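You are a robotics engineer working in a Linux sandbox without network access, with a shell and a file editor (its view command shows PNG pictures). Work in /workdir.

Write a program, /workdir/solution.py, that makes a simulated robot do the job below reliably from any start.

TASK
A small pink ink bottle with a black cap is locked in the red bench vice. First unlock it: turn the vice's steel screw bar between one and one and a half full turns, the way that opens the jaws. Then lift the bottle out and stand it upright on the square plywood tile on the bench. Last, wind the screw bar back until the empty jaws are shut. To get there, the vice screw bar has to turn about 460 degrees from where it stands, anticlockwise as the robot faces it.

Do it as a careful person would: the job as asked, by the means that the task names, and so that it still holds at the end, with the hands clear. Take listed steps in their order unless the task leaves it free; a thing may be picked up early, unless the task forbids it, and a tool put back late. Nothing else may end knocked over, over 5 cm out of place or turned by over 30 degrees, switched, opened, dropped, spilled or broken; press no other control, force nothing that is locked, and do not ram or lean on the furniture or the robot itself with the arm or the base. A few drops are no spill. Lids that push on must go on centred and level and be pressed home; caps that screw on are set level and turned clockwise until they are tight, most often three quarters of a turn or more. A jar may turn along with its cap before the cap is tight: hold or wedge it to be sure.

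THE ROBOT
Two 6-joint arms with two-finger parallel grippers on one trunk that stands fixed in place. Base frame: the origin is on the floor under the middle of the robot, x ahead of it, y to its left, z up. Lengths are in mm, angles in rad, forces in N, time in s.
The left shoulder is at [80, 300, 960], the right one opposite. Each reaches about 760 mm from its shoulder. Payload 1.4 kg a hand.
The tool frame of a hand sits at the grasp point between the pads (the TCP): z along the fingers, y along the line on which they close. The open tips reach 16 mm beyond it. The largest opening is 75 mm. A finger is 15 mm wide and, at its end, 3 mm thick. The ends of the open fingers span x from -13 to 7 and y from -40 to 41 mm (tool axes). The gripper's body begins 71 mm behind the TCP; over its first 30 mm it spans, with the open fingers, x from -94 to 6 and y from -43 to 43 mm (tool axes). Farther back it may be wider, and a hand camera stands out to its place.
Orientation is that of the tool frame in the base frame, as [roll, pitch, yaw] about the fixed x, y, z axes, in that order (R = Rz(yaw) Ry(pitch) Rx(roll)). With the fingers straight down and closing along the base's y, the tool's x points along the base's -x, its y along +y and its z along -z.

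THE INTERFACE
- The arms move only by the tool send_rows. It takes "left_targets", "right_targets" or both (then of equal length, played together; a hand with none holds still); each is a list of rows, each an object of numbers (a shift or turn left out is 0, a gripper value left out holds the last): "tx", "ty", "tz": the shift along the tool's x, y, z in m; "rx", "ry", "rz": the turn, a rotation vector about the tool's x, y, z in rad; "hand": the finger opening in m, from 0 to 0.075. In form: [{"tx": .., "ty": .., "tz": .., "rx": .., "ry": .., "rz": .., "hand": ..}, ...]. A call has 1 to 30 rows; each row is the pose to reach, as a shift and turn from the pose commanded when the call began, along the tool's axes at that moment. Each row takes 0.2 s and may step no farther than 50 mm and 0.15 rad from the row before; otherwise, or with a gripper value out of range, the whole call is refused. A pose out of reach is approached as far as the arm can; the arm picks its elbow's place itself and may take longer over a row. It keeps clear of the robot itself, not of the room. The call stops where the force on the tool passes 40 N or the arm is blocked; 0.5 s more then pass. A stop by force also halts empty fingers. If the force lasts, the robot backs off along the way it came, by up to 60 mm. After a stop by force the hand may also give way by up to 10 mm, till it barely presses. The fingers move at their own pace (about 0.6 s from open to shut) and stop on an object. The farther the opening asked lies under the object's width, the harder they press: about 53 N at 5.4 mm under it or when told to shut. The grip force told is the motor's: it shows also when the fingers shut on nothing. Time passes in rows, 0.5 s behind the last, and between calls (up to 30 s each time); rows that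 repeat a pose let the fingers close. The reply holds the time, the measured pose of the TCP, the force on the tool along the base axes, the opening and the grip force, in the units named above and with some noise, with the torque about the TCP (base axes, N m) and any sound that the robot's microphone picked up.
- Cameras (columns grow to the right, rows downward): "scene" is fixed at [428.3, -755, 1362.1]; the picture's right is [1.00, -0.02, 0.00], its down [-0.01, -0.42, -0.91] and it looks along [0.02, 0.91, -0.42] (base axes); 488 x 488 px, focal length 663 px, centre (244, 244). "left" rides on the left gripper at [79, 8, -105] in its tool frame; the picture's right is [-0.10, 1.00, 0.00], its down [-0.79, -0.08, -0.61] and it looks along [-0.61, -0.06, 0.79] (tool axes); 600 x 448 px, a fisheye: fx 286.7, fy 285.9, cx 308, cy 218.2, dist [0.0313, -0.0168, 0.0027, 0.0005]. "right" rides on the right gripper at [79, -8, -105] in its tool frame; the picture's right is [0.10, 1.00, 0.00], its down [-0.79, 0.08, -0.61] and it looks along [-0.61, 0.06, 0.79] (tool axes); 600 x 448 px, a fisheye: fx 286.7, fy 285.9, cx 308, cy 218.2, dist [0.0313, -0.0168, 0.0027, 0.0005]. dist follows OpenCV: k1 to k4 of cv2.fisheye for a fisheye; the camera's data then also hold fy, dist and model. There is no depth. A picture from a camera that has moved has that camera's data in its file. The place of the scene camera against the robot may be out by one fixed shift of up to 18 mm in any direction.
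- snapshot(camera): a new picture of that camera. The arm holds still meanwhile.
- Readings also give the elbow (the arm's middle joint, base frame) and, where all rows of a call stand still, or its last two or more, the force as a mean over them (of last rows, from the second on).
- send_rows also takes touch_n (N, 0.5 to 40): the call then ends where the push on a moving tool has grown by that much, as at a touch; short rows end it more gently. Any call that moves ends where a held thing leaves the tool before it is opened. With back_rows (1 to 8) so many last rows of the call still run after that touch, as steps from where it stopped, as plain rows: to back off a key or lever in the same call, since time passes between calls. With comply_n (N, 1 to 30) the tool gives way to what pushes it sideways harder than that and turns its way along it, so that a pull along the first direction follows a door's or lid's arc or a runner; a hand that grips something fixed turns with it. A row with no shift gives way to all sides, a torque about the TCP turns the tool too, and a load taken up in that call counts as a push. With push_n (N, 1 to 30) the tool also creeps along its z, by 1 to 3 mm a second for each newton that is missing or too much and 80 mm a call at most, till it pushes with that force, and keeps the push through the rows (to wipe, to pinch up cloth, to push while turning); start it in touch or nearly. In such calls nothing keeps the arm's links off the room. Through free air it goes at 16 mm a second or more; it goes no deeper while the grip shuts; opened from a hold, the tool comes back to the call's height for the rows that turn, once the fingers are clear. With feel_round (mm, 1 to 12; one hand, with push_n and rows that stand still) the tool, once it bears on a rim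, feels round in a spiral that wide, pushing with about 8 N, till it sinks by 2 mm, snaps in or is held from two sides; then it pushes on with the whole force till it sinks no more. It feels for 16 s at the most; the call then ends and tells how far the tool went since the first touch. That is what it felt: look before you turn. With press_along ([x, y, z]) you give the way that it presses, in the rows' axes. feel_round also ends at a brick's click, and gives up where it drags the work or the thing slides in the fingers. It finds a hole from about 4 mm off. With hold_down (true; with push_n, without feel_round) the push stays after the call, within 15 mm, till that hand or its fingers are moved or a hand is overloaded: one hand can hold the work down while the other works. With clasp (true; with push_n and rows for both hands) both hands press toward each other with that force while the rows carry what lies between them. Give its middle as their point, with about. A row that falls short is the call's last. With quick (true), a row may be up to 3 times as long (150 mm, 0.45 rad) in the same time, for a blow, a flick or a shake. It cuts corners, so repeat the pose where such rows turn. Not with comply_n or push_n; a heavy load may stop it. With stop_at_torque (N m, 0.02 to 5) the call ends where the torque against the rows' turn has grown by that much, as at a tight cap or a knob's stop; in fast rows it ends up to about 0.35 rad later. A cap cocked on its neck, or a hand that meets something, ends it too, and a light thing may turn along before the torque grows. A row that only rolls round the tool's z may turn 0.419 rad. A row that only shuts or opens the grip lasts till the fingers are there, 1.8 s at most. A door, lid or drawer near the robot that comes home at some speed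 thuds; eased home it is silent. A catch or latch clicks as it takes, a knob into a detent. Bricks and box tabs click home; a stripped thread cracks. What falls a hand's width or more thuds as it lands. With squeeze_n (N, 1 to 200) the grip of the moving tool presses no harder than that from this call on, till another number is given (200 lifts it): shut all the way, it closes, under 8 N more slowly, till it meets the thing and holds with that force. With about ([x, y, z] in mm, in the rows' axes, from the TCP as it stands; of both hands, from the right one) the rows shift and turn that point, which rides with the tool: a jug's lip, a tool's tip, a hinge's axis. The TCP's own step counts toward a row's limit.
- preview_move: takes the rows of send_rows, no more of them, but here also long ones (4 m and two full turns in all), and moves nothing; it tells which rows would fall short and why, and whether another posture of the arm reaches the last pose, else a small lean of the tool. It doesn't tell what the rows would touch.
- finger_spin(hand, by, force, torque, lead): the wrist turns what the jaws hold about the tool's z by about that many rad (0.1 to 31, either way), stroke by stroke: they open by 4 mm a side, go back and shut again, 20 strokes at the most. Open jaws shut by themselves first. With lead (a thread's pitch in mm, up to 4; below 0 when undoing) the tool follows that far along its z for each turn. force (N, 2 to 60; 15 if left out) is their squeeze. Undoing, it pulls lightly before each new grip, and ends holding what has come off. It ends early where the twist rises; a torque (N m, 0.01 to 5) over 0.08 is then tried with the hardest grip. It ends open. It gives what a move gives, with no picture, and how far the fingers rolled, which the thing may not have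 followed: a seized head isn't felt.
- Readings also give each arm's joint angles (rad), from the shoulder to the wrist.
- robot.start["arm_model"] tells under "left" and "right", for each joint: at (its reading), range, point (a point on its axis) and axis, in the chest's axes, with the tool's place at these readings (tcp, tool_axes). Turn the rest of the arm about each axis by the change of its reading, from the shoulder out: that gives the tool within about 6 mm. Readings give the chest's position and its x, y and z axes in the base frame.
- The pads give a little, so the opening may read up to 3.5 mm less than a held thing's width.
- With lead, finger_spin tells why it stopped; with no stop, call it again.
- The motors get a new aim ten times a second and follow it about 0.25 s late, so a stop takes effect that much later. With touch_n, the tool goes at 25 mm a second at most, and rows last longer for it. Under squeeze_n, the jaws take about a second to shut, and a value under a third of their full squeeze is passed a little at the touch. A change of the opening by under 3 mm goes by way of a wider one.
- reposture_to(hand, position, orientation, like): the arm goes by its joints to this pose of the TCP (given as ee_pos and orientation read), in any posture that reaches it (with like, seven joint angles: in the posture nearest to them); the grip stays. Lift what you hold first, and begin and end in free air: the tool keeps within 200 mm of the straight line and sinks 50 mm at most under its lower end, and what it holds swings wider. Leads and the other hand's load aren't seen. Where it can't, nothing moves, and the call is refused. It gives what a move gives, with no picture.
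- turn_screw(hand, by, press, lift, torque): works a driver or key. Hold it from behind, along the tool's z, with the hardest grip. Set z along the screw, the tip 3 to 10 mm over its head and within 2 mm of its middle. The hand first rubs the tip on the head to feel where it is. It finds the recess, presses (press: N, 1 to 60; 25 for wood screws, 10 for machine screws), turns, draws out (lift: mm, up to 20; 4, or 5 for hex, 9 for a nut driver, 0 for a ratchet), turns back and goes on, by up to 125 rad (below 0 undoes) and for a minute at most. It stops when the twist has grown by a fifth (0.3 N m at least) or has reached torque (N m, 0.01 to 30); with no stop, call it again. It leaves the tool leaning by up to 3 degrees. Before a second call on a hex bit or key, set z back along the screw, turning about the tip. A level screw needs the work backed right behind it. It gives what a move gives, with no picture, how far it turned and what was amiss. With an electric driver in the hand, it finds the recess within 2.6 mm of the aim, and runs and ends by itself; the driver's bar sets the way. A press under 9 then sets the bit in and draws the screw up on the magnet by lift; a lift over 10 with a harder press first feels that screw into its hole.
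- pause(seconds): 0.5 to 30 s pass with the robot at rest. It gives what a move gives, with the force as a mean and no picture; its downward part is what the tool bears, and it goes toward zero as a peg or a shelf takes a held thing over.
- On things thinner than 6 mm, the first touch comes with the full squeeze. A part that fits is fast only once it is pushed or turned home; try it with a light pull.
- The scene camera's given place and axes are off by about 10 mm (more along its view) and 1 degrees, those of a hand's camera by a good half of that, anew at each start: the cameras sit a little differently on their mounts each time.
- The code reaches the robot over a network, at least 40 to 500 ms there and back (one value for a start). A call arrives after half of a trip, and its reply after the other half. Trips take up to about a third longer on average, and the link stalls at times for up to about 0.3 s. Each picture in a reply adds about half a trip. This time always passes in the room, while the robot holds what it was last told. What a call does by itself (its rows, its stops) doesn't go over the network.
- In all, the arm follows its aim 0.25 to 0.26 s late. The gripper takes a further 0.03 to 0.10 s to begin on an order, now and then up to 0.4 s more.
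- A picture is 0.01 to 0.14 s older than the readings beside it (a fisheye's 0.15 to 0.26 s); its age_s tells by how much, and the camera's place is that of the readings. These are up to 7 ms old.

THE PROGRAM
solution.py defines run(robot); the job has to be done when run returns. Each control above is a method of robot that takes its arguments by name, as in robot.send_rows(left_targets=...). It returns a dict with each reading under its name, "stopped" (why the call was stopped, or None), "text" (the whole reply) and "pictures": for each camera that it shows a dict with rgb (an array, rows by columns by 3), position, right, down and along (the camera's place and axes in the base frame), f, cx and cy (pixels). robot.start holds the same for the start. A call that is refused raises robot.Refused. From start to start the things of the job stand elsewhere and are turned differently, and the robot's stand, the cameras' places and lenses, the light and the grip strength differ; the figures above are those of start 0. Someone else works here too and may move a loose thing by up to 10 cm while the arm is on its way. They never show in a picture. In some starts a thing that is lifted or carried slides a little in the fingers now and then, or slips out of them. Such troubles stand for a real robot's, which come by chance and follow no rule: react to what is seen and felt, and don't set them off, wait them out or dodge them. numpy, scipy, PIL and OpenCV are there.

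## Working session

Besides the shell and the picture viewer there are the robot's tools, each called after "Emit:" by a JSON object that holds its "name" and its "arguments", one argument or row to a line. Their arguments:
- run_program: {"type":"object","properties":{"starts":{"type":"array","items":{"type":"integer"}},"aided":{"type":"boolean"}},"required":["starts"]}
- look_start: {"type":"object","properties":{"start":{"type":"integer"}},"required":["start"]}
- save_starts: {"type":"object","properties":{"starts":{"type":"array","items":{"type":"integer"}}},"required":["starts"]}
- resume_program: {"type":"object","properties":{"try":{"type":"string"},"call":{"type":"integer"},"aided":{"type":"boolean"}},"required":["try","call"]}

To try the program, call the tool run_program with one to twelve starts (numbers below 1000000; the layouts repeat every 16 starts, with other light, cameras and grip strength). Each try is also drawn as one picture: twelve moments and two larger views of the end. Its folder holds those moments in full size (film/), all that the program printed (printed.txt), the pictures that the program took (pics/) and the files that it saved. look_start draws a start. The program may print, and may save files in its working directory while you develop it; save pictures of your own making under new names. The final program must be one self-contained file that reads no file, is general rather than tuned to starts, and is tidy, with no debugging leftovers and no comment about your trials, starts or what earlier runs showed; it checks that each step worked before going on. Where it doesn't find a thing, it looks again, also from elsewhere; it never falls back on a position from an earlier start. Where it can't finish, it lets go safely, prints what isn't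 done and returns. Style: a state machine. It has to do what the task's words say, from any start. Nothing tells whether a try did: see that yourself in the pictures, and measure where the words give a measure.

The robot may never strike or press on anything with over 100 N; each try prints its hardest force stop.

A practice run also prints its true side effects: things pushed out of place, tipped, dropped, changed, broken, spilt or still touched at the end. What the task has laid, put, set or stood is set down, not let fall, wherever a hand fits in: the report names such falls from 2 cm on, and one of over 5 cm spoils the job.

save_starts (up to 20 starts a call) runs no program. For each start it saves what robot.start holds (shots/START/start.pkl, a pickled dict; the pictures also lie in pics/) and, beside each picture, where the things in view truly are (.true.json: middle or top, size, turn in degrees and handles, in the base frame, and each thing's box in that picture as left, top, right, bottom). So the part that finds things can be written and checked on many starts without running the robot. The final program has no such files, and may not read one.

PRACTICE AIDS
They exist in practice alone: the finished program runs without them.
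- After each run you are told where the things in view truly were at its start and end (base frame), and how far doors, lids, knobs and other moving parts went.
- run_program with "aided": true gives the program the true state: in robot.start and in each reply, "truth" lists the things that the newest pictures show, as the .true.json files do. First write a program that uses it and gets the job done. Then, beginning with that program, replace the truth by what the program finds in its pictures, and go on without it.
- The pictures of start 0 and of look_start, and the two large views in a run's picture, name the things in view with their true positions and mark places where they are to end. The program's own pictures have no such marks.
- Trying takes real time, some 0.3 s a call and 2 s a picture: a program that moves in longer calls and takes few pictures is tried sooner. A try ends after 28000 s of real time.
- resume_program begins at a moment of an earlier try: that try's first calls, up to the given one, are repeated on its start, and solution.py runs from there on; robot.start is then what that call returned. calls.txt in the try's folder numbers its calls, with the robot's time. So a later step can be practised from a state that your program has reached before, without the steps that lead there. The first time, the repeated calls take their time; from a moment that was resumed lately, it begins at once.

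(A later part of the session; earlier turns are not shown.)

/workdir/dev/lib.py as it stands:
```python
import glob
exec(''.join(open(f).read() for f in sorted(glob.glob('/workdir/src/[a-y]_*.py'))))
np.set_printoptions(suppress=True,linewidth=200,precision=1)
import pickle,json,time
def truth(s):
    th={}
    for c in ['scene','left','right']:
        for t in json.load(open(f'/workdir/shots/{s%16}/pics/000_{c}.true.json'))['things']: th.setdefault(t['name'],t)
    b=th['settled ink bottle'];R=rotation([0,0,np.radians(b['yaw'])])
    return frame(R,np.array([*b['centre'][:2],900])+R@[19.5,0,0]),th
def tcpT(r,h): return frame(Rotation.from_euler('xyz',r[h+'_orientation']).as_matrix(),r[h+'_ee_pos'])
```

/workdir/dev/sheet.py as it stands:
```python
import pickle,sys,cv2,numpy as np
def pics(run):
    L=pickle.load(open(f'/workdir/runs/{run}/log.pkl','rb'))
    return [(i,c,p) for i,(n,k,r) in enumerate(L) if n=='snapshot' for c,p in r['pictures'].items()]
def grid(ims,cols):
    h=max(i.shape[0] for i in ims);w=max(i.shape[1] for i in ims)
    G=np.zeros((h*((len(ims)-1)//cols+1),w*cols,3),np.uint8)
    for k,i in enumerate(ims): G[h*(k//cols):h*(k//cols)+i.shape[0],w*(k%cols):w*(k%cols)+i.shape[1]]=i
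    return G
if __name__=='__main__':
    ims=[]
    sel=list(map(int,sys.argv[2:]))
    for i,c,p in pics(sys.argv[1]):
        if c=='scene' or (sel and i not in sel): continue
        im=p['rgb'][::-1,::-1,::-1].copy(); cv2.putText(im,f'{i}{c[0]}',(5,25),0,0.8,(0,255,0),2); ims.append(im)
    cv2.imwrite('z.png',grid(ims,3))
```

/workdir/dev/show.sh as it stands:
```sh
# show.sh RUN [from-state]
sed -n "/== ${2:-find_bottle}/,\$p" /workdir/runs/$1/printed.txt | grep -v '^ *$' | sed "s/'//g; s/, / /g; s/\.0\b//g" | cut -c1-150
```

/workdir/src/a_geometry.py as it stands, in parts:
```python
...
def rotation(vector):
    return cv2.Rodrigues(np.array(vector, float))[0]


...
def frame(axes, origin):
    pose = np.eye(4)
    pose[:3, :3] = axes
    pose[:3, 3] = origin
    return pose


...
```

Emit:
{"name": "run_program", "arguments": {
  "starts": [20,21,22,23,24,25,26,27,28,29,30,31],
  "aided": true
}}

```text
start 20: the program ran to its end; ended at 130 s after 88 calls; force stops 0; side effects: none; picture: runs/009_start20/film.png
truly, at the start (base frame, mm): vice screw bar middle [574.0, 79.0, 946.0], turned to 2340.0 degrees (shut 0.0, open 200.0); settled ink bottle middle [638.0, 143.0, 1010.0], turned 45.0 degrees; plywood tile middle [491.0, 364.0, 904.0], turned 143.0 degrees; new ball bearing middle [408.0, 521.0, 906.0], turned -45.0 degrees; vice jaw middle [627.0, 132.0, 970.0], slid to 39.0 (shut 0.0, open 80.0); damp filament spool middle [704.0, -577.0, 932.0], turned -135.0 degrees
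truly, at the end (base frame, mm): vice screw bar middle [569.0, 74.0, 946.0], turned to 2799.6 degrees (shut 0.0, open 200.0); settled ink bottle middle [501.0, 367.0, 956.0], turned 67.0 degrees; plywood tile middle [492.0, 364.0, 904.0], turned 143.0 degrees; new ball bearing middle [408.0, 521.0, 906.0], turned -45.0 degrees; vice jaw middle [621.0, 127.0, 970.0], slid to 46.7 (shut 0.0, open 80.0)
truly, parts that move: vice screw bar turns from 0 (shut) to 200 (open) degrees: 2340 at the start, 2340 to 2799.6 on the way, 2799.6 at the end; vice jaw slides from 0 (shut) to 80 (open) mm: 39 at the start, 39 to 46.7 on the way, 46.7 at the end

start 21: the program ran to its end; ended at 188 s after 126 calls; force stops 0; side effects: none; picture: runs/009_start21/film.png
truly, at the start (base frame, mm): vice screw bar middle [612.0, -200.0, 946.0], turned to 2340.0 degrees (shut 0.0, open 200.0); settled ink bottle middle [703.0, -200.0, 1010.0], turned 0.0 degrees; plywood tile middle [821.0, 152.0, 904.0], turned 177.0 degrees; vice jaw middle [687.0, -200.0, 970.0], slid to 39.0 (shut 0.0, open 80.0)
truly, at the end (base frame, mm): vice screw bar middle [604.0, -200.0, 946.0], turned to 2799.7 degrees (shut 0.0, open 200.0); settled ink bottle middle [814.0, 154.0, 956.0], turned 31.0 degrees; plywood tile middle [821.0, 152.0, 904.0], turned 177.0 degrees; vice jaw middle [679.0, -200.0, 970.0], slid to 46.7 (shut 0.0, open 80.0); new filament spool middle [540.0, -726.0, 932.0], turned -180.0 degrees
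truly, parts that move: vice screw bar turns from 0 (shut) to 200 (open) degrees: 2340 at the start, 2340 to 2799.7 on the way, 2799.7 at the end; vice jaw slides from 0 (shut) to 80 (open) mm: 39 at the start, 39 to 46.7 on the way, 46.7 at the end

start 22: the program ran to its end; ended at 130 s after 86 calls; force stops 0; side effects: ink settled tipped; picture: runs/009_start22/film.png
truly, at the start (base frame, mm): vice screw bar middle [574.0, -62.0, 946.0], turned to 2340.0 degrees (shut 0.0, open 200.0); settled ink bottle middle [638.0, 2.0, 1010.0], turned 45.0 degrees; plywood tile middle [670.0, 242.0, 904.0], turned -153.0 degrees; new ball bearing middle [486.0, 385.0, 906.0], turned -45.0 degrees; vice jaw middle [627.0, -9.0, 970.0], slid to 39.0 (shut 0.0, open 80.0)
truly, at the end (base frame, mm): vice screw bar middle [569.0, -68.0, 946.0], turned to 2802.8 degrees (shut 0.0, open 200.0); settled ink bottle middle [561.0, 216.0, 919.0], turned 121.0 degrees; plywood tile middle [671.0, 242.0, 904.0], turned -153.0 degrees; new ball bearing middle [486.0, 385.0, 906.0], turned -45.0 degrees
truly, parts that move: vice screw bar turns from 0 (shut) to 200 (open) degrees: 2340 at the start, 2340 to 2802.8 on the way, 2802.8 at the end; vice jaw slides from 0 (shut) to 80 (open) mm: 39 at the start, 39 to 46.7 on the way, 46.7 at the end

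start 23: the program ran to its end; ended at 147 s after 85 calls; force stops 0; side effects: none; picture: runs/009_start23/film.png
truly, at the start (base frame, mm): vice screw bar middle [609.0, 114.0, 946.0], turned to 2340.0 degrees (shut 0.0, open 200.0); settled ink bottle middle [674.0, 179.0, 1010.0], turned 45.0 degrees; plywood tile middle [494.0, 456.0, 904.0], turned -146.0 degrees; new ball bearing middle [455.0, 569.0, 906.0], turned -45.0 degrees; vice jaw middle [662.0, 167.0, 970.0], slid to 39.0 (shut 0.0, open 80.0); damp filament spool middle [740.0, -542.0, 932.0], turned -135.0 degrees
truly, at the end (base frame, mm): vice screw bar middle [604.0, 109.0, 946.0], turned to 2801.0 degrees (shut 0.0, open 200.0); settled ink bottle middle [503.0, 460.0, 956.0], turned 76.0 degrees; plywood tile middle [494.0, 456.0, 904.0], turned -146.0 degrees; new ball bearing middle [455.0, 569.0, 906.0], turned -45.0 degrees; vice jaw middle [657.0, 162.0, 970.0], slid to 46.7 (shut 0.0, open 80.0); resin beaker middle [379.0, -832.0, 970.0], turned -135.0 degrees
truly, parts that move: vice screw bar turns from 0 (shut) to 200 (open) degrees: 2340 at the start, 2340 to 2801 on the way, 2801 at the end; vice jaw slides from 0 (shut) to 80 (open) mm: 39 at the start, 39 to 46.7 on the way, 46.7 at the end

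start 24: the program ran to its end; ended at 209 s after 127 calls; force stops 0; side effects: none; picture: runs/009_start24/film.png
truly, at the start (base frame, mm): vice screw bar middle [512.0, -300.0, 946.0], turned to 2340.0 degrees (shut 0.0, open 200.0); settled ink bottle middle [603.0, -300.0, 1010.0], turned 0.0 degrees; plywood tile middle [781.0, 16.0, 904.0], turned 91.0 degrees; damp filament spool middle [140.0, -856.0, 932.0], turned -180.0 degrees; new filament spool middle [440.0, -826.0, 932.0], turned -180.0 degrees
truly, at the end (base frame, mm): vice screw bar middle [504.0, -300.0, 946.0], turned to 2799.2 degrees (shut 0.0, open 200.0); settled ink bottle middle [682.0, 28.0, 948.0], turned 28.0 degrees; plywood tile middle [781.0, 16.0, 904.0], turned 91.0 degrees; vice jaw middle [579.0, -300.0, 970.0], slid to 46.7 (shut 0.0, open 80.0)
truly, parts that move: vice screw bar turns from 0 (shut) to 200 (open) degrees: 2340 at the start, 2337.6 to 2799.2 on the way, 2799.2 at the end; vice jaw slides from 0 (shut) to 80 (open) mm: 39 at the start, 39 to 46.7 on the way, 46.7 at the end

start 25: the program ran to its end; ended at 129 s after 85 calls; force stops 0; side effects: none; picture: runs/009_start25/film.png
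truly, at the start (base frame, mm): vice screw bar middle [462.0, -300.0, 946.0], turned to 2340.0 degrees (shut 0.0, open 200.0); settled ink bottle middle [553.0, -300.0, 1010.0], turned 0.0 degrees; plywood tile middle [706.0, -117.0, 904.0], turned -31.0 degrees; vice jaw middle [537.0, -300.0, 970.0], slid to 39.0 (shut 0.0, open 80.0); new ball bearing middle [716.0, 182.0, 906.0], turned -90.0 degrees
truly, at the end (base frame, mm): vice screw bar middle [454.0, -300.0, 946.0], turned to 2794.2 degrees (shut 0.0, open 200.0); settled ink bottle middle [714.0, -115.0, 956.0], turned 15.0 degrees; plywood tile middle [708.0, -116.0, 904.0], turned -31.0 degrees; vice jaw middle [529.0, -300.0, 970.0], slid to 46.6 (shut 0.0, open 80.0)
truly, parts that move: vice screw bar turns from 0 (shut) to 200 (open) degrees: 2340 at the start, 2340 to 2794.2 on the way, 2794.2 at the end; vice jaw slides from 0 (shut) to 80 (open) mm: 39 at the start, 39 to 46.6 on the way, 46.6 at the end

start 26: the program ran to its end; ended at 146 s after 88 calls; force stops 0; side effects: none; picture: runs/009_start26/film.png
truly, at the start (base frame, mm): vice screw bar middle [562.0, -350.0, 946.0], turned to 2340.0 degrees (shut 0.0, open 200.0); settled ink bottle middle [653.0, -350.0, 1010.0], turned 0.0 degrees; plywood tile middle [699.0, 25.0, 904.0], turned -86.0 degrees; damp filament spool middle [190.0, -906.0, 932.0], turned -180.0 degrees; new filament spool middle [490.0, -876.0, 932.0], turned -180.0 degrees; new ball bearing middle [816.0, 259.0, 906.0], turned -90.0 degrees
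truly, at the end (base frame, mm): vice screw bar middle [554.0, -350.0, 946.0], turned to 2801.6 degrees (shut 0.0, open 200.0); settled ink bottle middle [704.0, 25.0, 956.0], turned 32.0 degrees; plywood tile middle [699.0, 25.0, 904.0], turned -86.0 degrees; vice jaw middle [629.0, -350.0, 970.0], slid to 46.7 (shut 0.0, open 80.0)
truly, parts that move: vice screw bar turns from 0 (shut) to 200 (open) degrees: 2340 at the start, 2340 to 2801.6 on the way, 2801.6 at the end; vice jaw slides from 0 (shut) to 80 (open) mm: 39 at the start, 39 to 46.7 on the way, 46.7 at the end

start 27: the program ran to its end; ended at 239 s after 125 calls; force stops 0; side effects: none; picture: runs/009_start27/film.png
truly, at the start (base frame, mm): vice screw bar middle [562.0, -150.0, 946.0], turned to 2340.0 degrees (shut 0.0, open 200.0); settled ink bottle middle [653.0, -150.0, 1010.0], turned 0.0 degrees; plywood tile middle [695.0, 258.0, 904.0], turned 40.0 degrees; vice jaw middle [637.0, -150.0, 970.0], slid to 39.0 (shut 0.0, open 80.0); new filament spool middle [490.0, -676.0, 932.0], turned -180.0 degrees; new ball bearing middle [816.0, 340.0, 906.0], turned -90.0 degrees
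truly, at the end (base frame, mm): vice screw bar middle [554.0, -150.0, 946.0], turned to 2799.7 degrees (shut 0.0, open 200.0); settled ink bottle middle [701.0, 258.0, 956.0], turned 33.0 degrees; plywood tile middle [695.0, 258.0, 904.0], turned 40.0 degrees; vice jaw middle [629.0, -150.0, 970.0], slid to 46.7 (shut 0.0, open 80.0); new filament spool middle [490.0, -676.0, 932.0], turned -180.0 degrees; damp filament spool middle [190.0, -706.0, 932.0], turned -180.0 degrees
truly, parts that move: vice screw bar turns from 0 (shut) to 200 (open) degrees: 2340 at the start, 2340 to 2799.7 on the way, 2799.7 at the end; vice jaw slides from 0 (shut) to 80 (open) mm: 39 at the start, 39 to 46.7 on the way, 46.7 at the end

start 28: the program ran to its end; ended at 215 s after 141 calls; force stops 0; side effects: none; picture: runs/009_start28/film.png
truly, at the start (base frame, mm): vice screw bar middle [462.0, -300.0, 946.0], turned to 2340.0 degrees (shut 0.0, open 200.0); settled ink bottle middle [553.0, -300.0, 1010.0], turned 0.0 degrees; plywood tile middle [683.0, 147.0, 904.0], turned 16.0 degrees; vice jaw middle [537.0, -300.0, 970.0], slid to 39.0 (shut 0.0, open 80.0); new ball bearing middle [716.0, 320.0, 906.0], turned -90.0 degrees
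truly, at the end (base frame, mm): vice screw bar middle [454.0, -300.0, 946.0], turned to 2798.1 degrees (shut 0.0, open 200.0); settled ink bottle middle [682.0, 144.0, 956.0], turned 43.0 degrees; plywood tile middle [683.0, 147.0, 904.0], turned 16.0 degrees; vice jaw middle [529.0, -300.0, 970.0], slid to 46.6 (shut 0.0, open 80.0); new ball bearing middle [716.0, 320.0, 906.0], turned -90.0 degrees
truly, parts that move: vice screw bar turns from 0 (shut) to 200 (open) degrees: 2340 at the start, 2340 to 2798.1 on the way, 2798.1 at the end; vice jaw slides from 0 (shut) to 80 (open) mm: 39 at the start, 39 to 46.6 on the way, 46.6 at the end

start 29: the program ran to its end; ended at 130 s after 89 calls; force stops 0; side effects: none; picture: runs/009_start29/film.png
truly, at the start (base frame, mm): vice screw bar middle [462.0, -300.0, 946.0], turned to 2340.0 degrees (shut 0.0, open 200.0); settled ink bottle middle [553.0, -300.0, 1010.0], turned 0.0 degrees; plywood tile middle [775.0, -22.0, 904.0], turned -132.0 degrees; vice jaw middle [537.0, -300.0, 970.0], slid to 39.0 (shut 0.0, open 80.0); new ball bearing middle [761.0, 130.0, 906.0], turned -90.0 degrees
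truly, at the end (base frame, mm): vice screw bar middle [454.0, -300.0, 946.0], turned to 2793.4 degrees (shut 0.0, open 200.0); settled ink bottle middle [760.0, -23.0, 956.0], turned 22.0 degrees; plywood tile middle [775.0, -22.0, 904.0], turned -132.0 degrees; vice jaw middle [529.0, -300.0, 970.0], slid to 46.6 (shut 0.0, open 80.0)
truly, parts that move: vice screw bar turns from 0 (shut) to 200 (open) degrees: 2340 at the start, 2340 to 2793.4 on the way, 2793.4 at the end; vice jaw slides from 0 (shut) to 80 (open) mm: 39 at the start, 39 to 46.6 on the way, 46.6 at the end

start 30: the program ran to its end; ended at 121 s after 85 calls; force stops 0; side effects: none; picture: runs/009_start30/film.png
truly, at the start (base frame, mm): vice screw bar middle [462.0, -300.0, 946.0], turned to 2340.0 degrees (shut 0.0, open 200.0); settled ink bottle middle [553.0, -300.0, 1010.0], turned 0.0 degrees; plywood tile middle [641.0, -68.0, 904.0], turned -58.0 degrees; vice jaw middle [537.0, -300.0, 970.0], slid to 39.0 (shut 0.0, open 80.0); new ball bearing middle [716.0, 54.0, 906.0], turned -90.0 degrees
truly, at the end (base frame, mm): vice screw bar middle [454.0, -300.0, 946.0], turned to 2798.9 degrees (shut 0.0, open 200.0); settled ink bottle middle [646.0, -65.0, 956.0], turned 23.0 degrees; plywood tile middle [641.0, -68.0, 904.0], turned -59.0 degrees; vice jaw middle [529.0, -300.0, 970.0], slid to 46.6 (shut 0.0, open 80.0)
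truly, parts that move: vice screw bar turns from 0 (shut) to 200 (open) degrees: 2340 at the start, 2340 to 2798.9 on the way, 2798.9 at the end; vice jaw slides from 0 (shut) to 80 (open) mm: 39 at the start, 39 to 46.6 on the way, 46.6 at the end

start 31: the program ran to its end; ended at 144 s after 88 calls; force stops 0; side effects: none; picture: runs/009_start31/film.png
truly, at the start (base frame, mm): vice screw bar middle [503.0, 8.0, 946.0], turned to 2340.0 degrees (shut 0.0, open 200.0); settled ink bottle middle [568.0, 73.0, 1010.0], turned 45.0 degrees; plywood tile middle [547.0, 359.0, 904.0], turned 41.0 degrees; new ball bearing middle [320.0, 551.0, 906.0], turned -45.0 degrees; vice jaw middle [556.0, 61.0, 970.0], slid to 39.0 (shut 0.0, open 80.0); damp filament spool middle [634.0, -648.0, 932.0], turned -135.0 degrees; new filament spool middle [824.0, -414.0, 932.0], turned -135.0 degrees
truly, at the end (base frame, mm): vice screw bar middle [498.0, 3.0, 946.0], turned to 2795.9 degrees (shut 0.0, open 200.0); settled ink bottle middle [559.0, 359.0, 956.0], turned 77.0 degrees; plywood tile middle [547.0, 359.0, 904.0], turned 41.0 degrees; new ball bearing middle [320.0, 551.0, 906.0], turned -45.0 degrees; damp filament spool middle [634.0, -648.0, 932.0], turned -135.0 degrees; vice jaw middle [551.0, 56.0, 970.0], slid to 46.6 (shut 0.0, open 80.0)
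truly, parts that move: vice screw bar turns from 0 (shut) to 200 (open) degrees: 2340 at the start, 2340 to 2795.9 on the way, 2795.9 at the end; vice jaw slides from 0 (shut) to 80 (open) mm: 39 at the start, 39 to 46.6 on the way, 46.6 at the end
```

```bash
cd /workdir && grep '!!\|Stopped' runs/00[89]*/printed.txt | cut -c1-230; grep still_held runs/00[89]*/printed.txt | sed 's/runs.//; s/.printed.txt: *still_held//' | tr -d "',"; sh dev/show.sh 009_start22 carry
```

```text
runs/008_start13/printed.txt:  !![67] {'stopped': 'stopped in row 8 (right hand): the held thing left the tool; the commanded pose is now the measured one', 'stopped in row 8 (right hand)': 'the held thing left the tool; the comma
runs/008_start8/printed.txt:  !![33] {'right hand out of reach, approached as far as the arm can': 'row 9 (row 9: joint 4 at its end (1 is at the shoulder); short by 2.0 mm and 0.209 rad)'}
runs/008_start9/printed.txt:  !![40] {'right hand out of reach, approached as far as the arm can': "row 1 (row 1: the arm can't take that pose from this posture; short by 0.0 mm and 0.052 rad)"}
runs/009_start22/printed.txt:Stopped: the tile is out of reach. Not done: stand the bottle on the tile; shut the vice.
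runs/009_start24/printed.txt:  !![25] {'right hand out of reach, approached as far as the arm can': 'row 10 (row 10: joint 4 at its end (1 is at the shoulder); short by 2.0 mm and 0.122 rad)'}
runs/009_start24/printed.txt:Stopped: the tile is out of reach. Not done: stand the bottle on the tile; shut the vice.
runs/009_start28/printed.txt:  !![70] {'stopped': 'stopped in row 8 (right hand): the held thing left the tool; the commanded pose is now the measured one', 'stopped in row 8 (right hand)': 'the held thing left the tool; the comma
runs/009_start28/printed.txt:  !![95] {'stopped': 'stopped in row 8 (right hand): the held thing left the tool; the commanded pose is now the measured one', 'stopped in row 8 (right hand)': 'the held thing left the tool; the comma
008_start11 19.7 ([5.0 0.2 0.7] pitch 28 roll -1)
008_start11 19.7 ([5.3 0.2 0.8] pitch 27 roll -1)
008_start11 19.6 ([2.7 0.1 1.3] pitch 26 roll 0)
008_start11 19.6 ([2.8 0.1 0.7] pitch 27 roll 0)
008_start12 19.5 ([7.4 0.2 2.4] pitch 25 roll 0)
008_start12 19.5 ([7.6 0.2 1.3] pitch 26 roll 0)
008_start13 74.8 None
008_start13 19.4 ([2.2 0.1 7.9] pitch 25 roll 0)
008_start13 19.4 ([1.9 0.1 8.0] pitch 26 roll 0)
008_start5 19.5 ([2.1 0.3 2.6] pitch 23 roll 0)
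008_start5 19.5 ([3.0 0.2 1.4] pitch 22 roll 0)
008_start5 19.4 ([2.1 0.1 3.3] pitch 22 roll 0)
008_start5 19.4 ([2.3 0.2 2.2] pitch 23 roll 0)
008_start8 19.6 ([7.3 -0.3 3.2] pitch 27 roll 0)
008_start8 19.6 ([11.3 -0.3 5.6] pitch 26 roll 1)
008_start8 19.2 ([2.4 0.1 2.0] pitch 28 roll 1)
008_start8 19.5 ([2.4 0.1 3.0] pitch 27 roll 0)
008_start9 19.4 ([3.3 0.2 5.4] pitch 27 roll 0)
008_start9 19.4 ([3.9 -0.0 4.3] pitch 26 roll 0)
009_start20 19.6 ([4.0 0.1 2.9] pitch 29 roll 1)
009_start20 19.6 ([3.4 0.0 4.8] pitch 28 roll 1)
009_start21 19.4 ([4.4 0.3 -1.2] pitch 27 roll -1)
009_start21 19.4 ([4.8 0.2 -1.6] pitch 27 roll 0)
009_start21 19.8 ([2.4 0.1 5.2] pitch 26 roll 0)
009_start21 19.8 ([2.5 0.2 4.7] pitch 27 roll 0)
009_start22 19.4 ([3.1 0.0 -1.1] pitch 22 roll 0)
009_start22 19.3 ([2.8 -0.0 -1.2] pitch 0 roll 1)
009_start23 19.5 ([5.8 0.2 2.9] pitch 27 roll 1)
009_start23 19.5 ([5.9 0.3 1.6] pitch 29 roll 1)
009_start24 19.3 ([6.0 -0.0 2.4] pitch 27 roll 0)
009_start24 19.3 ([6.2 -0.0 2.8] pitch 26 roll 0)
009_start24 19.8 ([2.9 0.1 -0.7] pitch 29 roll 1)
009_start25 19.5 ([8.0 0.2 0.4] pitch 27 roll 0)
009_start25 19.5 ([8.0 0.1 0.6] pitch 27 roll 0)
009_start26 19.6 ([3.1 0.0 3.5] pitch 25 roll -2)
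009_start26 19.6 ([3.3 -0.1 2.2] pitch 26 roll -2)
009_start27 19.7 ([5.5 0.1 1.2] pitch 27 roll 0)
009_start27 19.7 ([6.0 -0.1 0.4] pitch 26 roll 0)
009_start27 19.4 ([4.7 0.2 2.6] pitch 27 roll 0)
009_start27 19.4 ([4.6 0.2 2.0] pitch 28 roll 0)
009_start28 74.4 None
009_start28 75.2 None
009_start28 19.8 ([2.4 0.1 7.0] pitch 25 roll 0)
009_start28 19.7 ([2.4 0.1 5.9] pitch 27 roll 0)
009_start29 19.7 ([2.3 0.4 4.5] pitch 25 roll 0)
009_start29 19.7 ([2.4 0.2 3.6] pitch 26 roll 0)
009_start30 19.5 ([6.1 0.4 5.6] pitch 27 roll -1)
009_start30 19.5 ([6.6 0.3 4.3] pitch 27 roll 0)
009_start31 19.5 ([3.5 0.2 5.1] pitch 28 roll 1)
009_start31 19.5 ([3.0 0.2 6.7] pitch 27 roll 1)
== carry t 106.2 cpu 10 (turned 460) left
  [72l] (bottle [631 0 1087] 1) (d tile [670 242 904] 0)
      still_held 19.4 ([3.1 0 -1.1] pitch 22 roll 0)
      stand left (([662.2 244 979.4] yaw -5 pitch 21.8) 0 0)
== set_down t 111.2 cpu 10 (turned 460) left
  [74l] (bottle [625 250 996] 22) (d tile [670 242 904] 0)
      fit_vice 213 0.93 gap 46.7 [0.2 0.9 3.1 0.1 0.5 0.2]
  [75l] (bottle [625 250 996] 22) (d tile [670 242 904] 0)
      still_held 19.3 ([2.8 -0 -1.2] pitch 0 roll 1)
      find_tile 1.14 [665. 245. 909.]
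      stand left None
Stopped: the tile is out of reach. Not done: stand the bottle on the tile; shut the vice.
      sink True ([636.3 249.2 982.9] yaw -5 pitch 19.5) base [611.1 250.3 916.7]
```

```bash
cd /workdir && sh dev/show.sh 009_start24 plan | grep -v fit_vice; sh dev/show.sh 009_start28 carry | grep -v 'fit_vice\|settle\|grasp'
```

```text
== plan t 89.7 cpu 7 (turned 458) left
      grasp left None
      grasp right ([596.3 -318.3 1035.2] yaw -2 pitch 25)
      stand left (([749.1 12.7 983.5] yaw -23 pitch 14) 15 22.7)
      stand right None
  [60r] (bottle [595 -300 1010] 0) (d tile [781 16 904] 0)
== pick t 98.1 cpu 10 (turned 458) right
  [62r] (bottle [595 -300 1010] 0) (d tile [781 16 904] 0)
      see_bottle 0.63 ([599.1 -318.2 1031.1] yaw 0 pitch -90)
      grasp right ([596.3 -318.1 1035.7] yaw -2 pitch 25)
  [64r] (bottle [595 -300 1010] 0) (d tile [781 16 904] 0)
      grasp right ([596.3 -318.1 1035.7] yaw -2 pitch 25)
  [66r] (bottle [595 -300 1010] 0) (d tile [781 16 904] 0)
      grasp right ([596.3 -318.1 1035.7] yaw -2 pitch 25)
      settle [ 0.1 -0.6 -0.6 -0.   0.1 -0.2] z 1055.7
      settle [0.6 0.5 0.2 0.2 0.1 0.3] z 1035.9
      grip 19.3 ([598.5 -318 1037] yaw -2 pitch 24.5)
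      settle [-0.6 -0.4 -0.8  0.   0.6 -0. ] z 1115.7
== carry t 119.2 cpu 11 (turned 458) right
  [76r] (bottle [593 -301 1087] 1) (d tile [781 16 904] 0)
      still_held 19.3 ([6 -0 2.4] pitch 27 roll 0)
      stand right (([671.6 10.6 975.6] yaw 27 pitch 23.3) 0 2.8)
== set_down t 125.2 cpu 11 (turned 458) right
  [78r] (bottle [642 9 973] 1) (d tile [781 16 904] 0)
  [79r] (bottle [642 9 973] 1) (d tile [781 16 904] 0)
      still_held 19.3 ([6.2 -0 2.8] pitch 26 roll 0)
      stand right (([671.2 10.5 976] yaw 27 pitch 22) 0 2.8)
      settle [-1.5 -0.9 -6.1 -0.6  1.  -0.2] z 981.9
      sink True ([675.3 12.6 981.9] yaw 27 pitch 18.9) base [683.2  16.8 907.6]
== check_placed t 143.1 cpu 12 (turned 458) right
  [93r] (bottle [679 30 948] 0) (d tile [781 16 904] 0)
      see_bottle 0.53 ([682.9 15.3 969] yaw -67 pitch -89.3)
      find_tile 1.06 [788.  -1. 909.]
== plan t 147.6 cpu 13 (turned 458) right
      grasp left ([680.4 16.4 973.6] yaw -24 pitch 25.5)
      stand left (([750.5 14.5 983.5] yaw -22 pitch 14) 24 31.7)
      stand right None
      grasp right ([680.2 13.8 973.4] yaw 27 pitch 21)
      stand left (([750.5 14.5 983.5] yaw -22 pitch 14) 24 31.7)
      stand right None
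  [96l] (bottle [679 30 948] 0) (d tile [781 16 904] 0)
      find_tile 0.59 [782.   4. 909.]
== pick t 159 cpu 17 (turned 458) left
  [98l] (bottle [679 30 948] 0) (d tile [781 16 904] 0)
      see_bottle 0.66 ([680.3 12.9 967.4] yaw -158 pitch -89.8)
      grasp left ([677.8 14 972] yaw -25 pitch 24.8)
  [100l] (bottle [679 30 948] 0) (d tile [781 16 904] 0)
      see_bottle 0.63 ([677.7 13.9 967.4] yaw 151 pitch -89.3)
      grasp left ([675.1 15.1 972] yaw -25 pitch 24.3)
  [102l] (bottle [679 30 948] 0) (d tile [781 16 904] 0)
      see_bottle 0.62 ([677.7 14 967.8] yaw 161 pitch -89.6)
      grasp left ([675.1 15.1 972.4] yaw -25 pitch 24.6)
      settle [-0.1  0.6 -2.3  0.1  0.4  0.3] z 990.4
      settle [ 0.2 -0.5  0.6  0.2 -0.  -0.2] z 973
      grip 19.8 ([675.5 14.5 973] yaw -25 pitch 24.6)
      settle [-0.1 -0.5  1.7  0.1  0.1 -0. ] z 1006.1
== carry t 182.3 cpu 19 (turned 458) left
  [113l] (bottle [671 33 980] 0) (d tile [781 16 904] 0)
      still_held 19.8 ([2.9 0.1 -0.7] pitch 29 roll 1)
      stand left None
Stopped: the tile is out of reach. Not done: stand the bottle on the tile; shut the vice.
      sink True ([674.3 16 973.5] yaw -25 pitch 19.6) base [683.3  11.4 904.1]
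== carry t 103.9 cpu 10 (turned 458) right
  [72r] (bottle [555 -293 1010] 0) (d tile [683 147 904] 0)
      still_held 74.4 None
== find_bottle t 106 cpu 10 (turned 458) right
  [75r] (bottle [555 -293 1010] 0) (d tile [683 147 904] 0)
      see_bottle 0.65 ([555.4 -292.7 1035.1] yaw 0 pitch -90)
== find_tile t 108.5 cpu 11 (turned 458) right
  [78l] (bottle [555 -293 1010] 0) (d tile [683 147 904] 0)
      find_tile 1.24 [677. 150. 909.]
== plan t 113.8 cpu 11 (turned 458) left
      stand left (([674.6 150.5 981.6] yaw -14 pitch 25) 0 0)
      stand right (([656.6 134.8 983.5] yaw 36 pitch 14) 9 16.7)
  [81r] (bottle [555 -293 1010] 0) (d tile [683 147 904] 0)
== pick t 121.1 cpu 13 (turned 458) right
  [83r] (bottle [555 -293 1010] 0) (d tile [683 147 904] 0)
      see_bottle 0.64 ([556.1 -294.7 1034.6] yaw 0 pitch -90)
  [85r] (bottle [555 -293 1010] 0) (d tile [683 147 904] 0)
  [87r] (bottle [555 -293 1010] 0) (d tile [683 147 904] 0)
      grip 19.6 ([555.3 -294.5 1041.1] yaw 0 pitch 24.8)
  !![95] {stopped: stopped in row 8 (right hand): the held thing left the tool; the commanded pose is now the measured one stopped in row 8 (right han
== carry t 141.5 cpu 14 (turned 458) right
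  [97r] (bottle [554 -300 1010] 0) (d tile [683 147 904] 0)
      still_held 75.2 None
== find_bottle t 143.5 cpu 15 (turned 458) right
  [100r] (bottle [554 -300 1010] 0) (d tile [683 147 904] 0)
      see_bottle 0.67 ([554.9 -299.9 1033.9] yaw 0 pitch -90)
== find_tile t 146 cpu 15 (turned 458) right
  [103l] (bottle [554 -300 1010] 0) (d tile [683 147 904] 0)
      find_tile 1.21 [678. 148. 909.]
== plan t 151.2 cpu 16 (turned 458) left
      stand left (([675.7 149 981.6] yaw -14 pitch 25) 0 0)
      stand right (([660.1 135.1 983.5] yaw 36 pitch 14) 6 13.7)
  [106r] (bottle [554 -300 1010] 0) (d tile [683 147 904] 0)
      find_tile 1.17 [681. 152. 909.]
== pick t 158.8 cpu 17 (turned 458) right
  [108r] (bottle [554 -300 1010] 0) (d tile [683 147 904] 0)
      see_bottle 0.64 ([555.7 -301.3 1034.2] yaw 0 pitch -90)
  [110r] (bottle [554 -300 1010] 0) (d tile [683 147 904] 0)
  [112r] (bottle [554 -300 1010] 0) (d tile [683 147 904] 0)
      grip 19.8 ([552 -302.1 1036] yaw 0 pitch 25.2)
== carry t 179.9 cpu 19 (turned 458) right
  [122r] (bottle [553 -302 1091] 0) (d tile [683 147 904] 0)
      still_held 19.8 ([2.4 0.1 7] pitch 25 roll 0)
      stand right (([657.8 135.4 983.5] yaw 36 pitch 14.1) 9 16.7)
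== set_down t 187 cpu 20 (turned 458) right
  [124r] (bottle [647 117 985] 10) (d tile [683 147 904] 0)
  [125r] (bottle [647 117 985] 10) (d tile [683 147 904] 0)
      still_held 19.7 ([2.4 0.1 5.9] pitch 27 roll 0)
      find_tile 1.01 [687. 162. 909.]
      stand right (([653.9 132.6 983.4] yaw 36 pitch 15.7) 15 22.7)
      sink True ([655.6 133.4 987.9] yaw 36 pitch 9.6) base [676.  148.4 919.5]
== check_placed t 205.7 cpu 21 (turned 458) right
  [140r] (bottle [682 144 956] 0) (d tile [683 147 904] 0)
      see_bottle 0.53 ([681.9 149.3 978.6] yaw -28 pitch -89.6)
      find_tile 0.91 [684. 151. 909.]
```

```bash
cd /workdir/dev && export OMP_NUM_THREADS=1; cat > s3.py <<'E'
from lib import *
import sys
L=pickle.load(open(f'/workdir/runs/{sys.argv[1]}/log.pkl','rb')); h=sys.argv[2]
cmd=tcpT(L[0][2],h)
M=lambda row: frame(rotation([row['rx'],row['ry'],row['rz']]),np.array([row['tx'],row['ty'],row['tz']])*1000)
P=lambda T: round(-np.degrees(np.arcsin(T[2,2])),1)
for i,(n,k,r) in enumerate(L):
    show=int(sys.argv[3])<=i<=int(sys.argv[4])
    if n=='send_rows' and h+'_targets' in k:
        if show and len(sys.argv)>5:
            for row in k[h+'_targets']: print('      ',(cmd@M(row))[:3,3])
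        cmd=cmd@M(k[h+'_targets'][-1]); T=tcpT(r,h)
        if show: print(i,r['time_s'],len(k[h+'_targets']),'cmd',cmd[:3,3],P(cmd),'read',T[:3,3],P(T),'F',r[h+'_contact_force'],r[h+'_finger_gap'],r[h+'_grip_force'],[(t['centre'],t['tilt']) for t in r.get('truth',[]) if 'bottle' in t['name']])
        if r['stopped']: cmd=T
    elif n=='reposture_to' and k['hand']==h:
        cmd=frame(Rotation.from_euler('xyz',k['orientation']).as_matrix(),k['position'])
        if show: print(i,'reposture',r['time_s'],tcpT(r,h)[:3,3],k['like'],r[h+'_joint angles'])
    elif show: print(i,n,[(t['centre'],t['tilt']) for t in r.get('truth',[]) if 'bottle' in t['name']])
E
python3 s3.py 009_start22 left 69 86; python3 s3.py 009_start22 left 73 73 v;  python3 s3.py 009_start28 right 63 72; python3 s3.py 009_start28 right 91 96;  python3 s3.py 008_start13 right 62 69; sh show.sh 009_start28 pick | head -22; python3 s3.py 008_start8 right 32 36; ls ../runs/009_start22/film
```

```text
69 102.4 2 cmd [ 626.9   -4.4 1051. ] 17.6 read [ 630.4   -6.1 1049.7] 17.2 F [5.3, -2.9, 1.5] 33.6 0.0 [([633.0, -3.0, 1010.0], 0)]
70 104.0 4 cmd [ 626.9   -4.4 1051. ] 17.6 read [ 629.9   -5.9 1049.2] 17.5 F [3.8, -1.9, 0.6] 19.4 57.9 [([633.0, -3.0, 1010.0], 0)]
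71 106.2 8 cmd [ 629.1   -6.  1129.8] 17.9 read [ 628.3   -3.7 1126.4] 18.1 F [-7.3, 3.4, -5.1] 19.4 58.2 [([631.0, 0.0, 1087.0], 1)]
72 snapshot [([631.0, 0.0, 1087.0], 1)]
73 111.2 19 cmd [ 632.4  244.8 1025.8] 18.7 read [ 630.2  247.5 1032.3] 18.2 F [0.8, 0.3, 1.9] 19.3 58.4 [([625.0, 250.0, 997.0], 22)]
74 snapshot [([625.0, 250.0, 996.0], 22)]
75 snapshot [([625.0, 250.0, 996.0], 22)]
76 113.6 4 cmd [ 632.4  244.8 1017.8] 18.7 read [ 629.4  246.6 1018.8] 19.4 F [-0.4, 0.6, 2.1] 19.3 57.5 [([623.0, 249.0, 983.0], 23)]
77 115.0 4 cmd [ 632.4  244.8 1009.8] 18.7 read [ 629.6  246.5 1011.3] 19.4 F [0.4, 0.7, 1.6] 19.3 58.0 [([624.0, 249.0, 976.0], 23)]
78 116.4 4 cmd [ 632.4  244.8 1001.8] 18.7 read [ 630.2  246.8 1002. ] 19.4 F [-0.6, 0.0, 0.8] 19.3 58.2 [([624.0, 249.0, 967.0], 23)]
79 117.8 4 cmd [632.4 244.8 993.8] 18.7 read [631.1 246.2 995.5] 19.1 F [1.0, 0.7, 1.2] 19.3 57.9 [([625.0, 249.0, 960.0], 23)]
80 119.2 4 cmd [632.4 244.8 985.8] 18.7 read [632.7 245.7 995.2] 17.9 F [-0.6, 0.2, 3.4] 19.3 57.8 [([628.0, 248.0, 960.0], 21)]
81 120.6 4 cmd [632.4 244.8 977.8] 18.7 read [634.8 245.3 995.4] 16.6 F [-0.4, 0.4, 3.4] 19.3 57.8 [([631.0, 248.0, 960.0], 20)]
82 122.0 4 cmd [634.8 245.3 995.4] 16.6 read [635.4 246.2 996.5] 16.3 F [1.5, 0.3, 0.7] 19.3 57.7 [([631.0, 248.0, 960.0], 20)]
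83 123.8 4 cmd [634.8 245.3 995.4] 16.6 read [635.  245.9 996. ] 16.4 F [0.1, 0.5, 0.5] 55.5 0.1 [([561.0, 216.0, 919.0], 90)]
84 125.3 4 cmd [ 587.9  250.8 1027.2] 16.4 read [ 592.2  250.3 1027.1] 16.1 F [3.6, -0.5, 0.2] 55.5 0.1 [([561.0, 216.0, 919.0], 90)]
85 128.3 12 cmd [ 373.7  272.5 1135. ] 54.9 read [ 376.3  272.  1132.2] 55.2 F [1.3, -0.6, 0.2] 55.5 0.0 [([561.0, 216.0, 919.0], 90)]
86 130.2 6 cmd [ 356.9  409.7 1135.1] 54.9 read [ 354.8  408.2 1132.6] 55.1 F [2.0, -1.2, 2.3] 55.5 0.1 [([561.0, 216.0, 919.0], 90)]
       [ 628.7   -4.  1130.4]
       [ 629.    15.1 1130.3]
       [ 629.2   34.3 1130.3]
       [ 629.5   53.5 1130.2]
       [ 629.7   72.6 1130.2]
       [ 630.    91.8 1130.1]
       [ 630.2  110.9 1130.1]
       [ 630.5  130.1 1130. ]
       [ 630.6  133.9 1109.2]
       [ 630.8  137.7 1088.4]
       [ 630.9  141.6 1067.7]
       [ 631.1  145.4 1046.9]
       [ 631.2  149.2 1026.1]
       [ 631.5  168.4 1026. ]
       [ 631.7  187.5 1026. ]
       [ 632.   206.6 1025.9]
       [ 632.2  225.7 1025.9]
       [ 632.4  244.8 1025.8]
       [ 632.4  244.8 1025.8]
73 111.2 19 cmd [ 632.4  244.8 1025.8] 18.7 read [ 630.2  247.5 1032.3] 18.2 F [0.8, 0.3, 1.9] 19.3 58.4 [([625.0, 250.0, 997.0], 22)]
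63 snapshot [([545.0, -300.0, 1010.0], 0)]
64 93.7 2 cmd [ 523.6 -302.5 1064.6] 23.3 read [ 520.  -301.7 1061.6] 24.1 F [-2.7, 0.6, -0.8] 33.6 0.0 [([545.0, -300.0, 1010.0], 0)]
65 94.7 2 cmd [ 527.7 -303.5 1065.9] 22.6 read [ 524.  -302.8 1062.7] 23.2 F [-2.8, 0.2, -0.7] 33.6 0.0 [([545.0, -300.0, 1010.0], 0)]
66 95.7 2 cmd [ 525.1 -302.8 1070.1] 22.7 read [ 524.7 -302.4 1065.3] 23.1 F [-1.1, -0.1, -2.0] 33.6 0.2 [([545.0, -300.0, 1010.0], 0)]
67 97.3 5 cmd [ 544.5 -303.  1047.8] 23.3 read [ 540.5 -302.4 1044.7] 23.9 F [-4.1, 0.4, -1.0] 33.6 0.0 [([545.0, -300.0, 1010.0], 0)]
68 98.5 3 cmd [ 550.5 -304.1 1046.7] 22.7 read [ 546.9 -303.  1044.2] 23.3 F [-4.2, 1.3, -0.5] 33.6 0.0 [([545.0, -300.0, 1010.0], 0)]
69 100.2 4 cmd [ 550.5 -304.1 1046.7] 22.7 read [ 547.  -303.1 1044.3] 23.3 F [-3.2, 0.8, -0.5] 19.1 57.7 [([545.0, -301.0, 1010.0], 1)]
70 102.5 8 cmd [ 545.8 -302.9 1124.7] 23.3 read [ 546.7 -302.6 1118.5] 23.6 F [0.1, 0.0, 0.4] 0.0 44.7 [([555.0, -293.0, 1010.0], 0)]
71 103.9 4 cmd [ 544.2 -303.2 1131.3] 22.6 read [ 545.8 -302.6 1121.8] 23.6 F [0.7, 0.0, -2.4] 0.0 44.9 [([555.0, -293.0, 1010.0], 0)]
72 snapshot [([555.0, -293.0, 1010.0], 0)]
91 133.1 3 cmd [ 524.6 -294.6 1067.5] 23.1 read [ 526.7 -295.2 1067.4] 23.0 F [2.5, 0.0, 1.4] 34.5 0.2 [([555.0, -293.0, 1010.0], 0)]
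92 134.7 5 cmd [ 546.8 -295.7 1050. ] 23.2 read [ 542.4 -295.9 1045.8] 24.0 F [-4.7, 0.4, -1.0] 34.5 0.0 [([555.0, -293.0, 1010.0], 0)]
93 135.9 3 cmd [ 553.2 -295.4 1049.8] 22.5 read [ 549.5 -295.8 1046.3] 23.5 F [-4.5, 0.4, -1.6] 34.5 0.1 [([555.0, -293.0, 1010.0], 0)]
94 137.6 4 cmd [ 553.2 -295.4 1049.8] 22.5 read [ 550.6 -295.5 1048.1] 23.0 F [-2.5, -0.2, 0.4] 19.6 57.9 [([556.0, -294.0, 1010.0], 2)]
95 140.1 8 cmd [ 548.  -295.6 1126.8] 23.3 read [ 549.4 -296.  1120.2] 23.6 F [-0.5, 1.0, 0.2] 0.0 44.3 [([554.0, -300.0, 1010.0], 0)]
96 141.5 4 cmd [ 546.4 -295.2 1133.5] 22.6 read [ 548.6 -294.9 1125.9] 23.4 F [-1.1, 0.6, -4.7] 0.0 44.2 [([554.0, -300.0, 1010.0], 0)]
62 88.2 2 cmd [ 526.4 -302.  1049.2] 26.7 read [ 521.5 -300.2 1047. ] 27.3 F [-2.1, 0.2, -1.8] 33.5 0.0 [([545.0, -300.0, 1010.0], 0)]
63 89.1 2 cmd [ 531.4 -303.8 1051.3] 26.1 read [ 526.5 -301.9 1049. ] 26.8 F [-3.7, 0.0, -1.0] 33.5 0.1 [([545.0, -300.0, 1010.0], 0)]
64 90.7 5 cmd [ 547.4 -302.2 1032.4] 26.7 read [ 543.  -301.2 1030.7] 27.4 F [-3.6, -0.6, -1.2] 33.5 0.1 [([545.0, -300.0, 1010.0], 0)]
65 91.9 3 cmd [ 553.6 -303.1 1030.2] 26.0 read [ 549.3 -301.5 1028.2] 26.8 F [-5.0, 1.1, -1.3] 33.5 0.0 [([545.0, -300.0, 1010.0], 0)]
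66 93.5 4 cmd [ 553.6 -303.1 1030.2] 26.0 read [ 549.8 -302.1 1028.7] 26.5 F [-3.7, 0.4, -0.6] 19.5 57.7 [([545.0, -301.0, 1010.0], 1)]
67 95.8 8 cmd [ 548.3 -302.  1109. ] 26.7 read [ 549.  -300.9 1103.2] 27.0 F [-0.4, 0.8, 0.2] 0.0 44.6 [([555.0, -306.0, 1010.0], 0)]
68 97.2 4 cmd [ 547.  -303.2 1115.6] 26.0 read [ 548.6 -302.  1107.4] 27.0 F [-1.4, 0.7, -2.5] 0.0 44.6 [([555.0, -306.0, 1010.0], 0)]
69 snapshot [([555.0, -306.0, 1010.0], 0)]
== pick t 85.3 cpu 9 (turned 458) right
  [59r] (bottle [545 -300 1010] 0) (d tile [683 147 904] 0)
      fit_vice 337 0.81 gap 46.7 [-0.4  0.3 -0.6  0.   0.   0.1]
      see_bottle 0.61 ([554.2 -301.8 1032.4] yaw 0 pitch -90)
      grasp right ([551.4 -301.8 1037] yaw 0 pitch 25)
  [61r] (bottle [545 -300 1010] 0) (d tile [683 147 904] 0)
      fit_vice 198 0.71 gap 46.6 [-1.4  0.6 -0.3 -0.2 -0.1  0.4]
      fit_vice 198 0.71 gap 46.6 [-1.4  0.6 -0.3 -0.2 -0.1  0.4]
      grasp right ([551.4 -301.8 1037] yaw 0 pitch 25)
  [63r] (bottle [545 -300 1010] 0) (d tile [683 147 904] 0)
      fit_vice 126 0.6 gap 46.6 [-0.  -0.7  0.9 -0.2  0.5  0.1]
      fit_vice 126 0.59 gap 46.6 [-0.1 -0.7  1.  -0.2  0.6  0.1]
      grasp right ([551.4 -301.8 1037] yaw 0 pitch 25)
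      settle [ 1.1  0.1  0.7  0.1 -0.2 -0.1] z 1058.3
      settle [ 0.5  0.1  0.2  0.1  0.  -0.1] z 1037.2
      grip 19.1 ([552.1 -301.8 1037.3] yaw 0 pitch 25)
  !![70] {stopped: stopped in row 8 (right hand): the held thing left the tool; the commanded pose is now the measured one stopped in row 8 (right han
      settle [-0.   0.3 -2.9  0.1  0.3 -0.1] z 1114.8
== carry t 103.9 cpu 10 (turned 458) right
  [72r] (bottle [555 -293 1010] 0) (d tile [683 147 904] 0)
      still_held 74.4 None
== find_bottle t 106 cpu 10 (turned 458) right
32 52.8 4 cmd [ 512.6 -297.2  932.3] 1.2 read [ 512.9 -296.1  924.9] 3.7 F [0.6, 0.0, 6.2] 29.4 53.3 [([600.0, -300.0, 1010.0], 0)]
33 55.4 10 cmd [ 512.6 -297.2  932.3] 1.2 read [ 512.4 -297.7  932.8] 3.4 F [-5.1, -1.2, 13.4] 29.5 51.7 [([597.0, -300.0, 1010.0], 0)]
34 reposture 56.5 [ 512.2 -297.9  932.6] [0.157, 0.497, 0.0, 2.602, -1.47, 1.723, -1.503] [0.159, 0.499, 0.0, 2.602, -1.468, 1.728, -1.504]
35 58.3 4 cmd [ 512.4 -297.7  932.8] 3.4 read [ 512.4 -298.5  932.7] 3.5 F [0.0, -0.1, 0.4] 55.3 0.0 [([597.0, -300.0, 1010.0], 0)]
36 59.9 4 cmd [ 483.7 -297.3  935.6] 7.7 read [ 485.  -298.3  935. ] 7.3 F [2.4, -0.4, -3.0] 55.3 0.0 [([597.0, -300.0, 1010.0], 0)]
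00_0s.png
01_10s.png
02_23s.png
03_34s.png
04_46s.png
05_57s.png
06_72s.png
07_83s.png
08_90s.png
09_102s.png
10_118s.png
11_130s.png
```

```bash
cd /workdir/dev && export OMP_NUM_THREADS=1; python3 - <<'E'
from sheet import *
ims=[]
for run,I in (('009_start22',(72,74)),('009_start28',(62,63,72)),('008_start8',(74,77))):
    for i,c,p in pics(run):
        if i in I:
            im=p['rgb'][::-1,::-1,::-1].copy(); cv2.putText(im,f'{run[4:]} {i}{c[0]}',(5,25),0,0.8,(0,255,0),2); ims.append(im)
cv2.imwrite('z.png',grid(ims,3))
E
```

```text
(no output)
```

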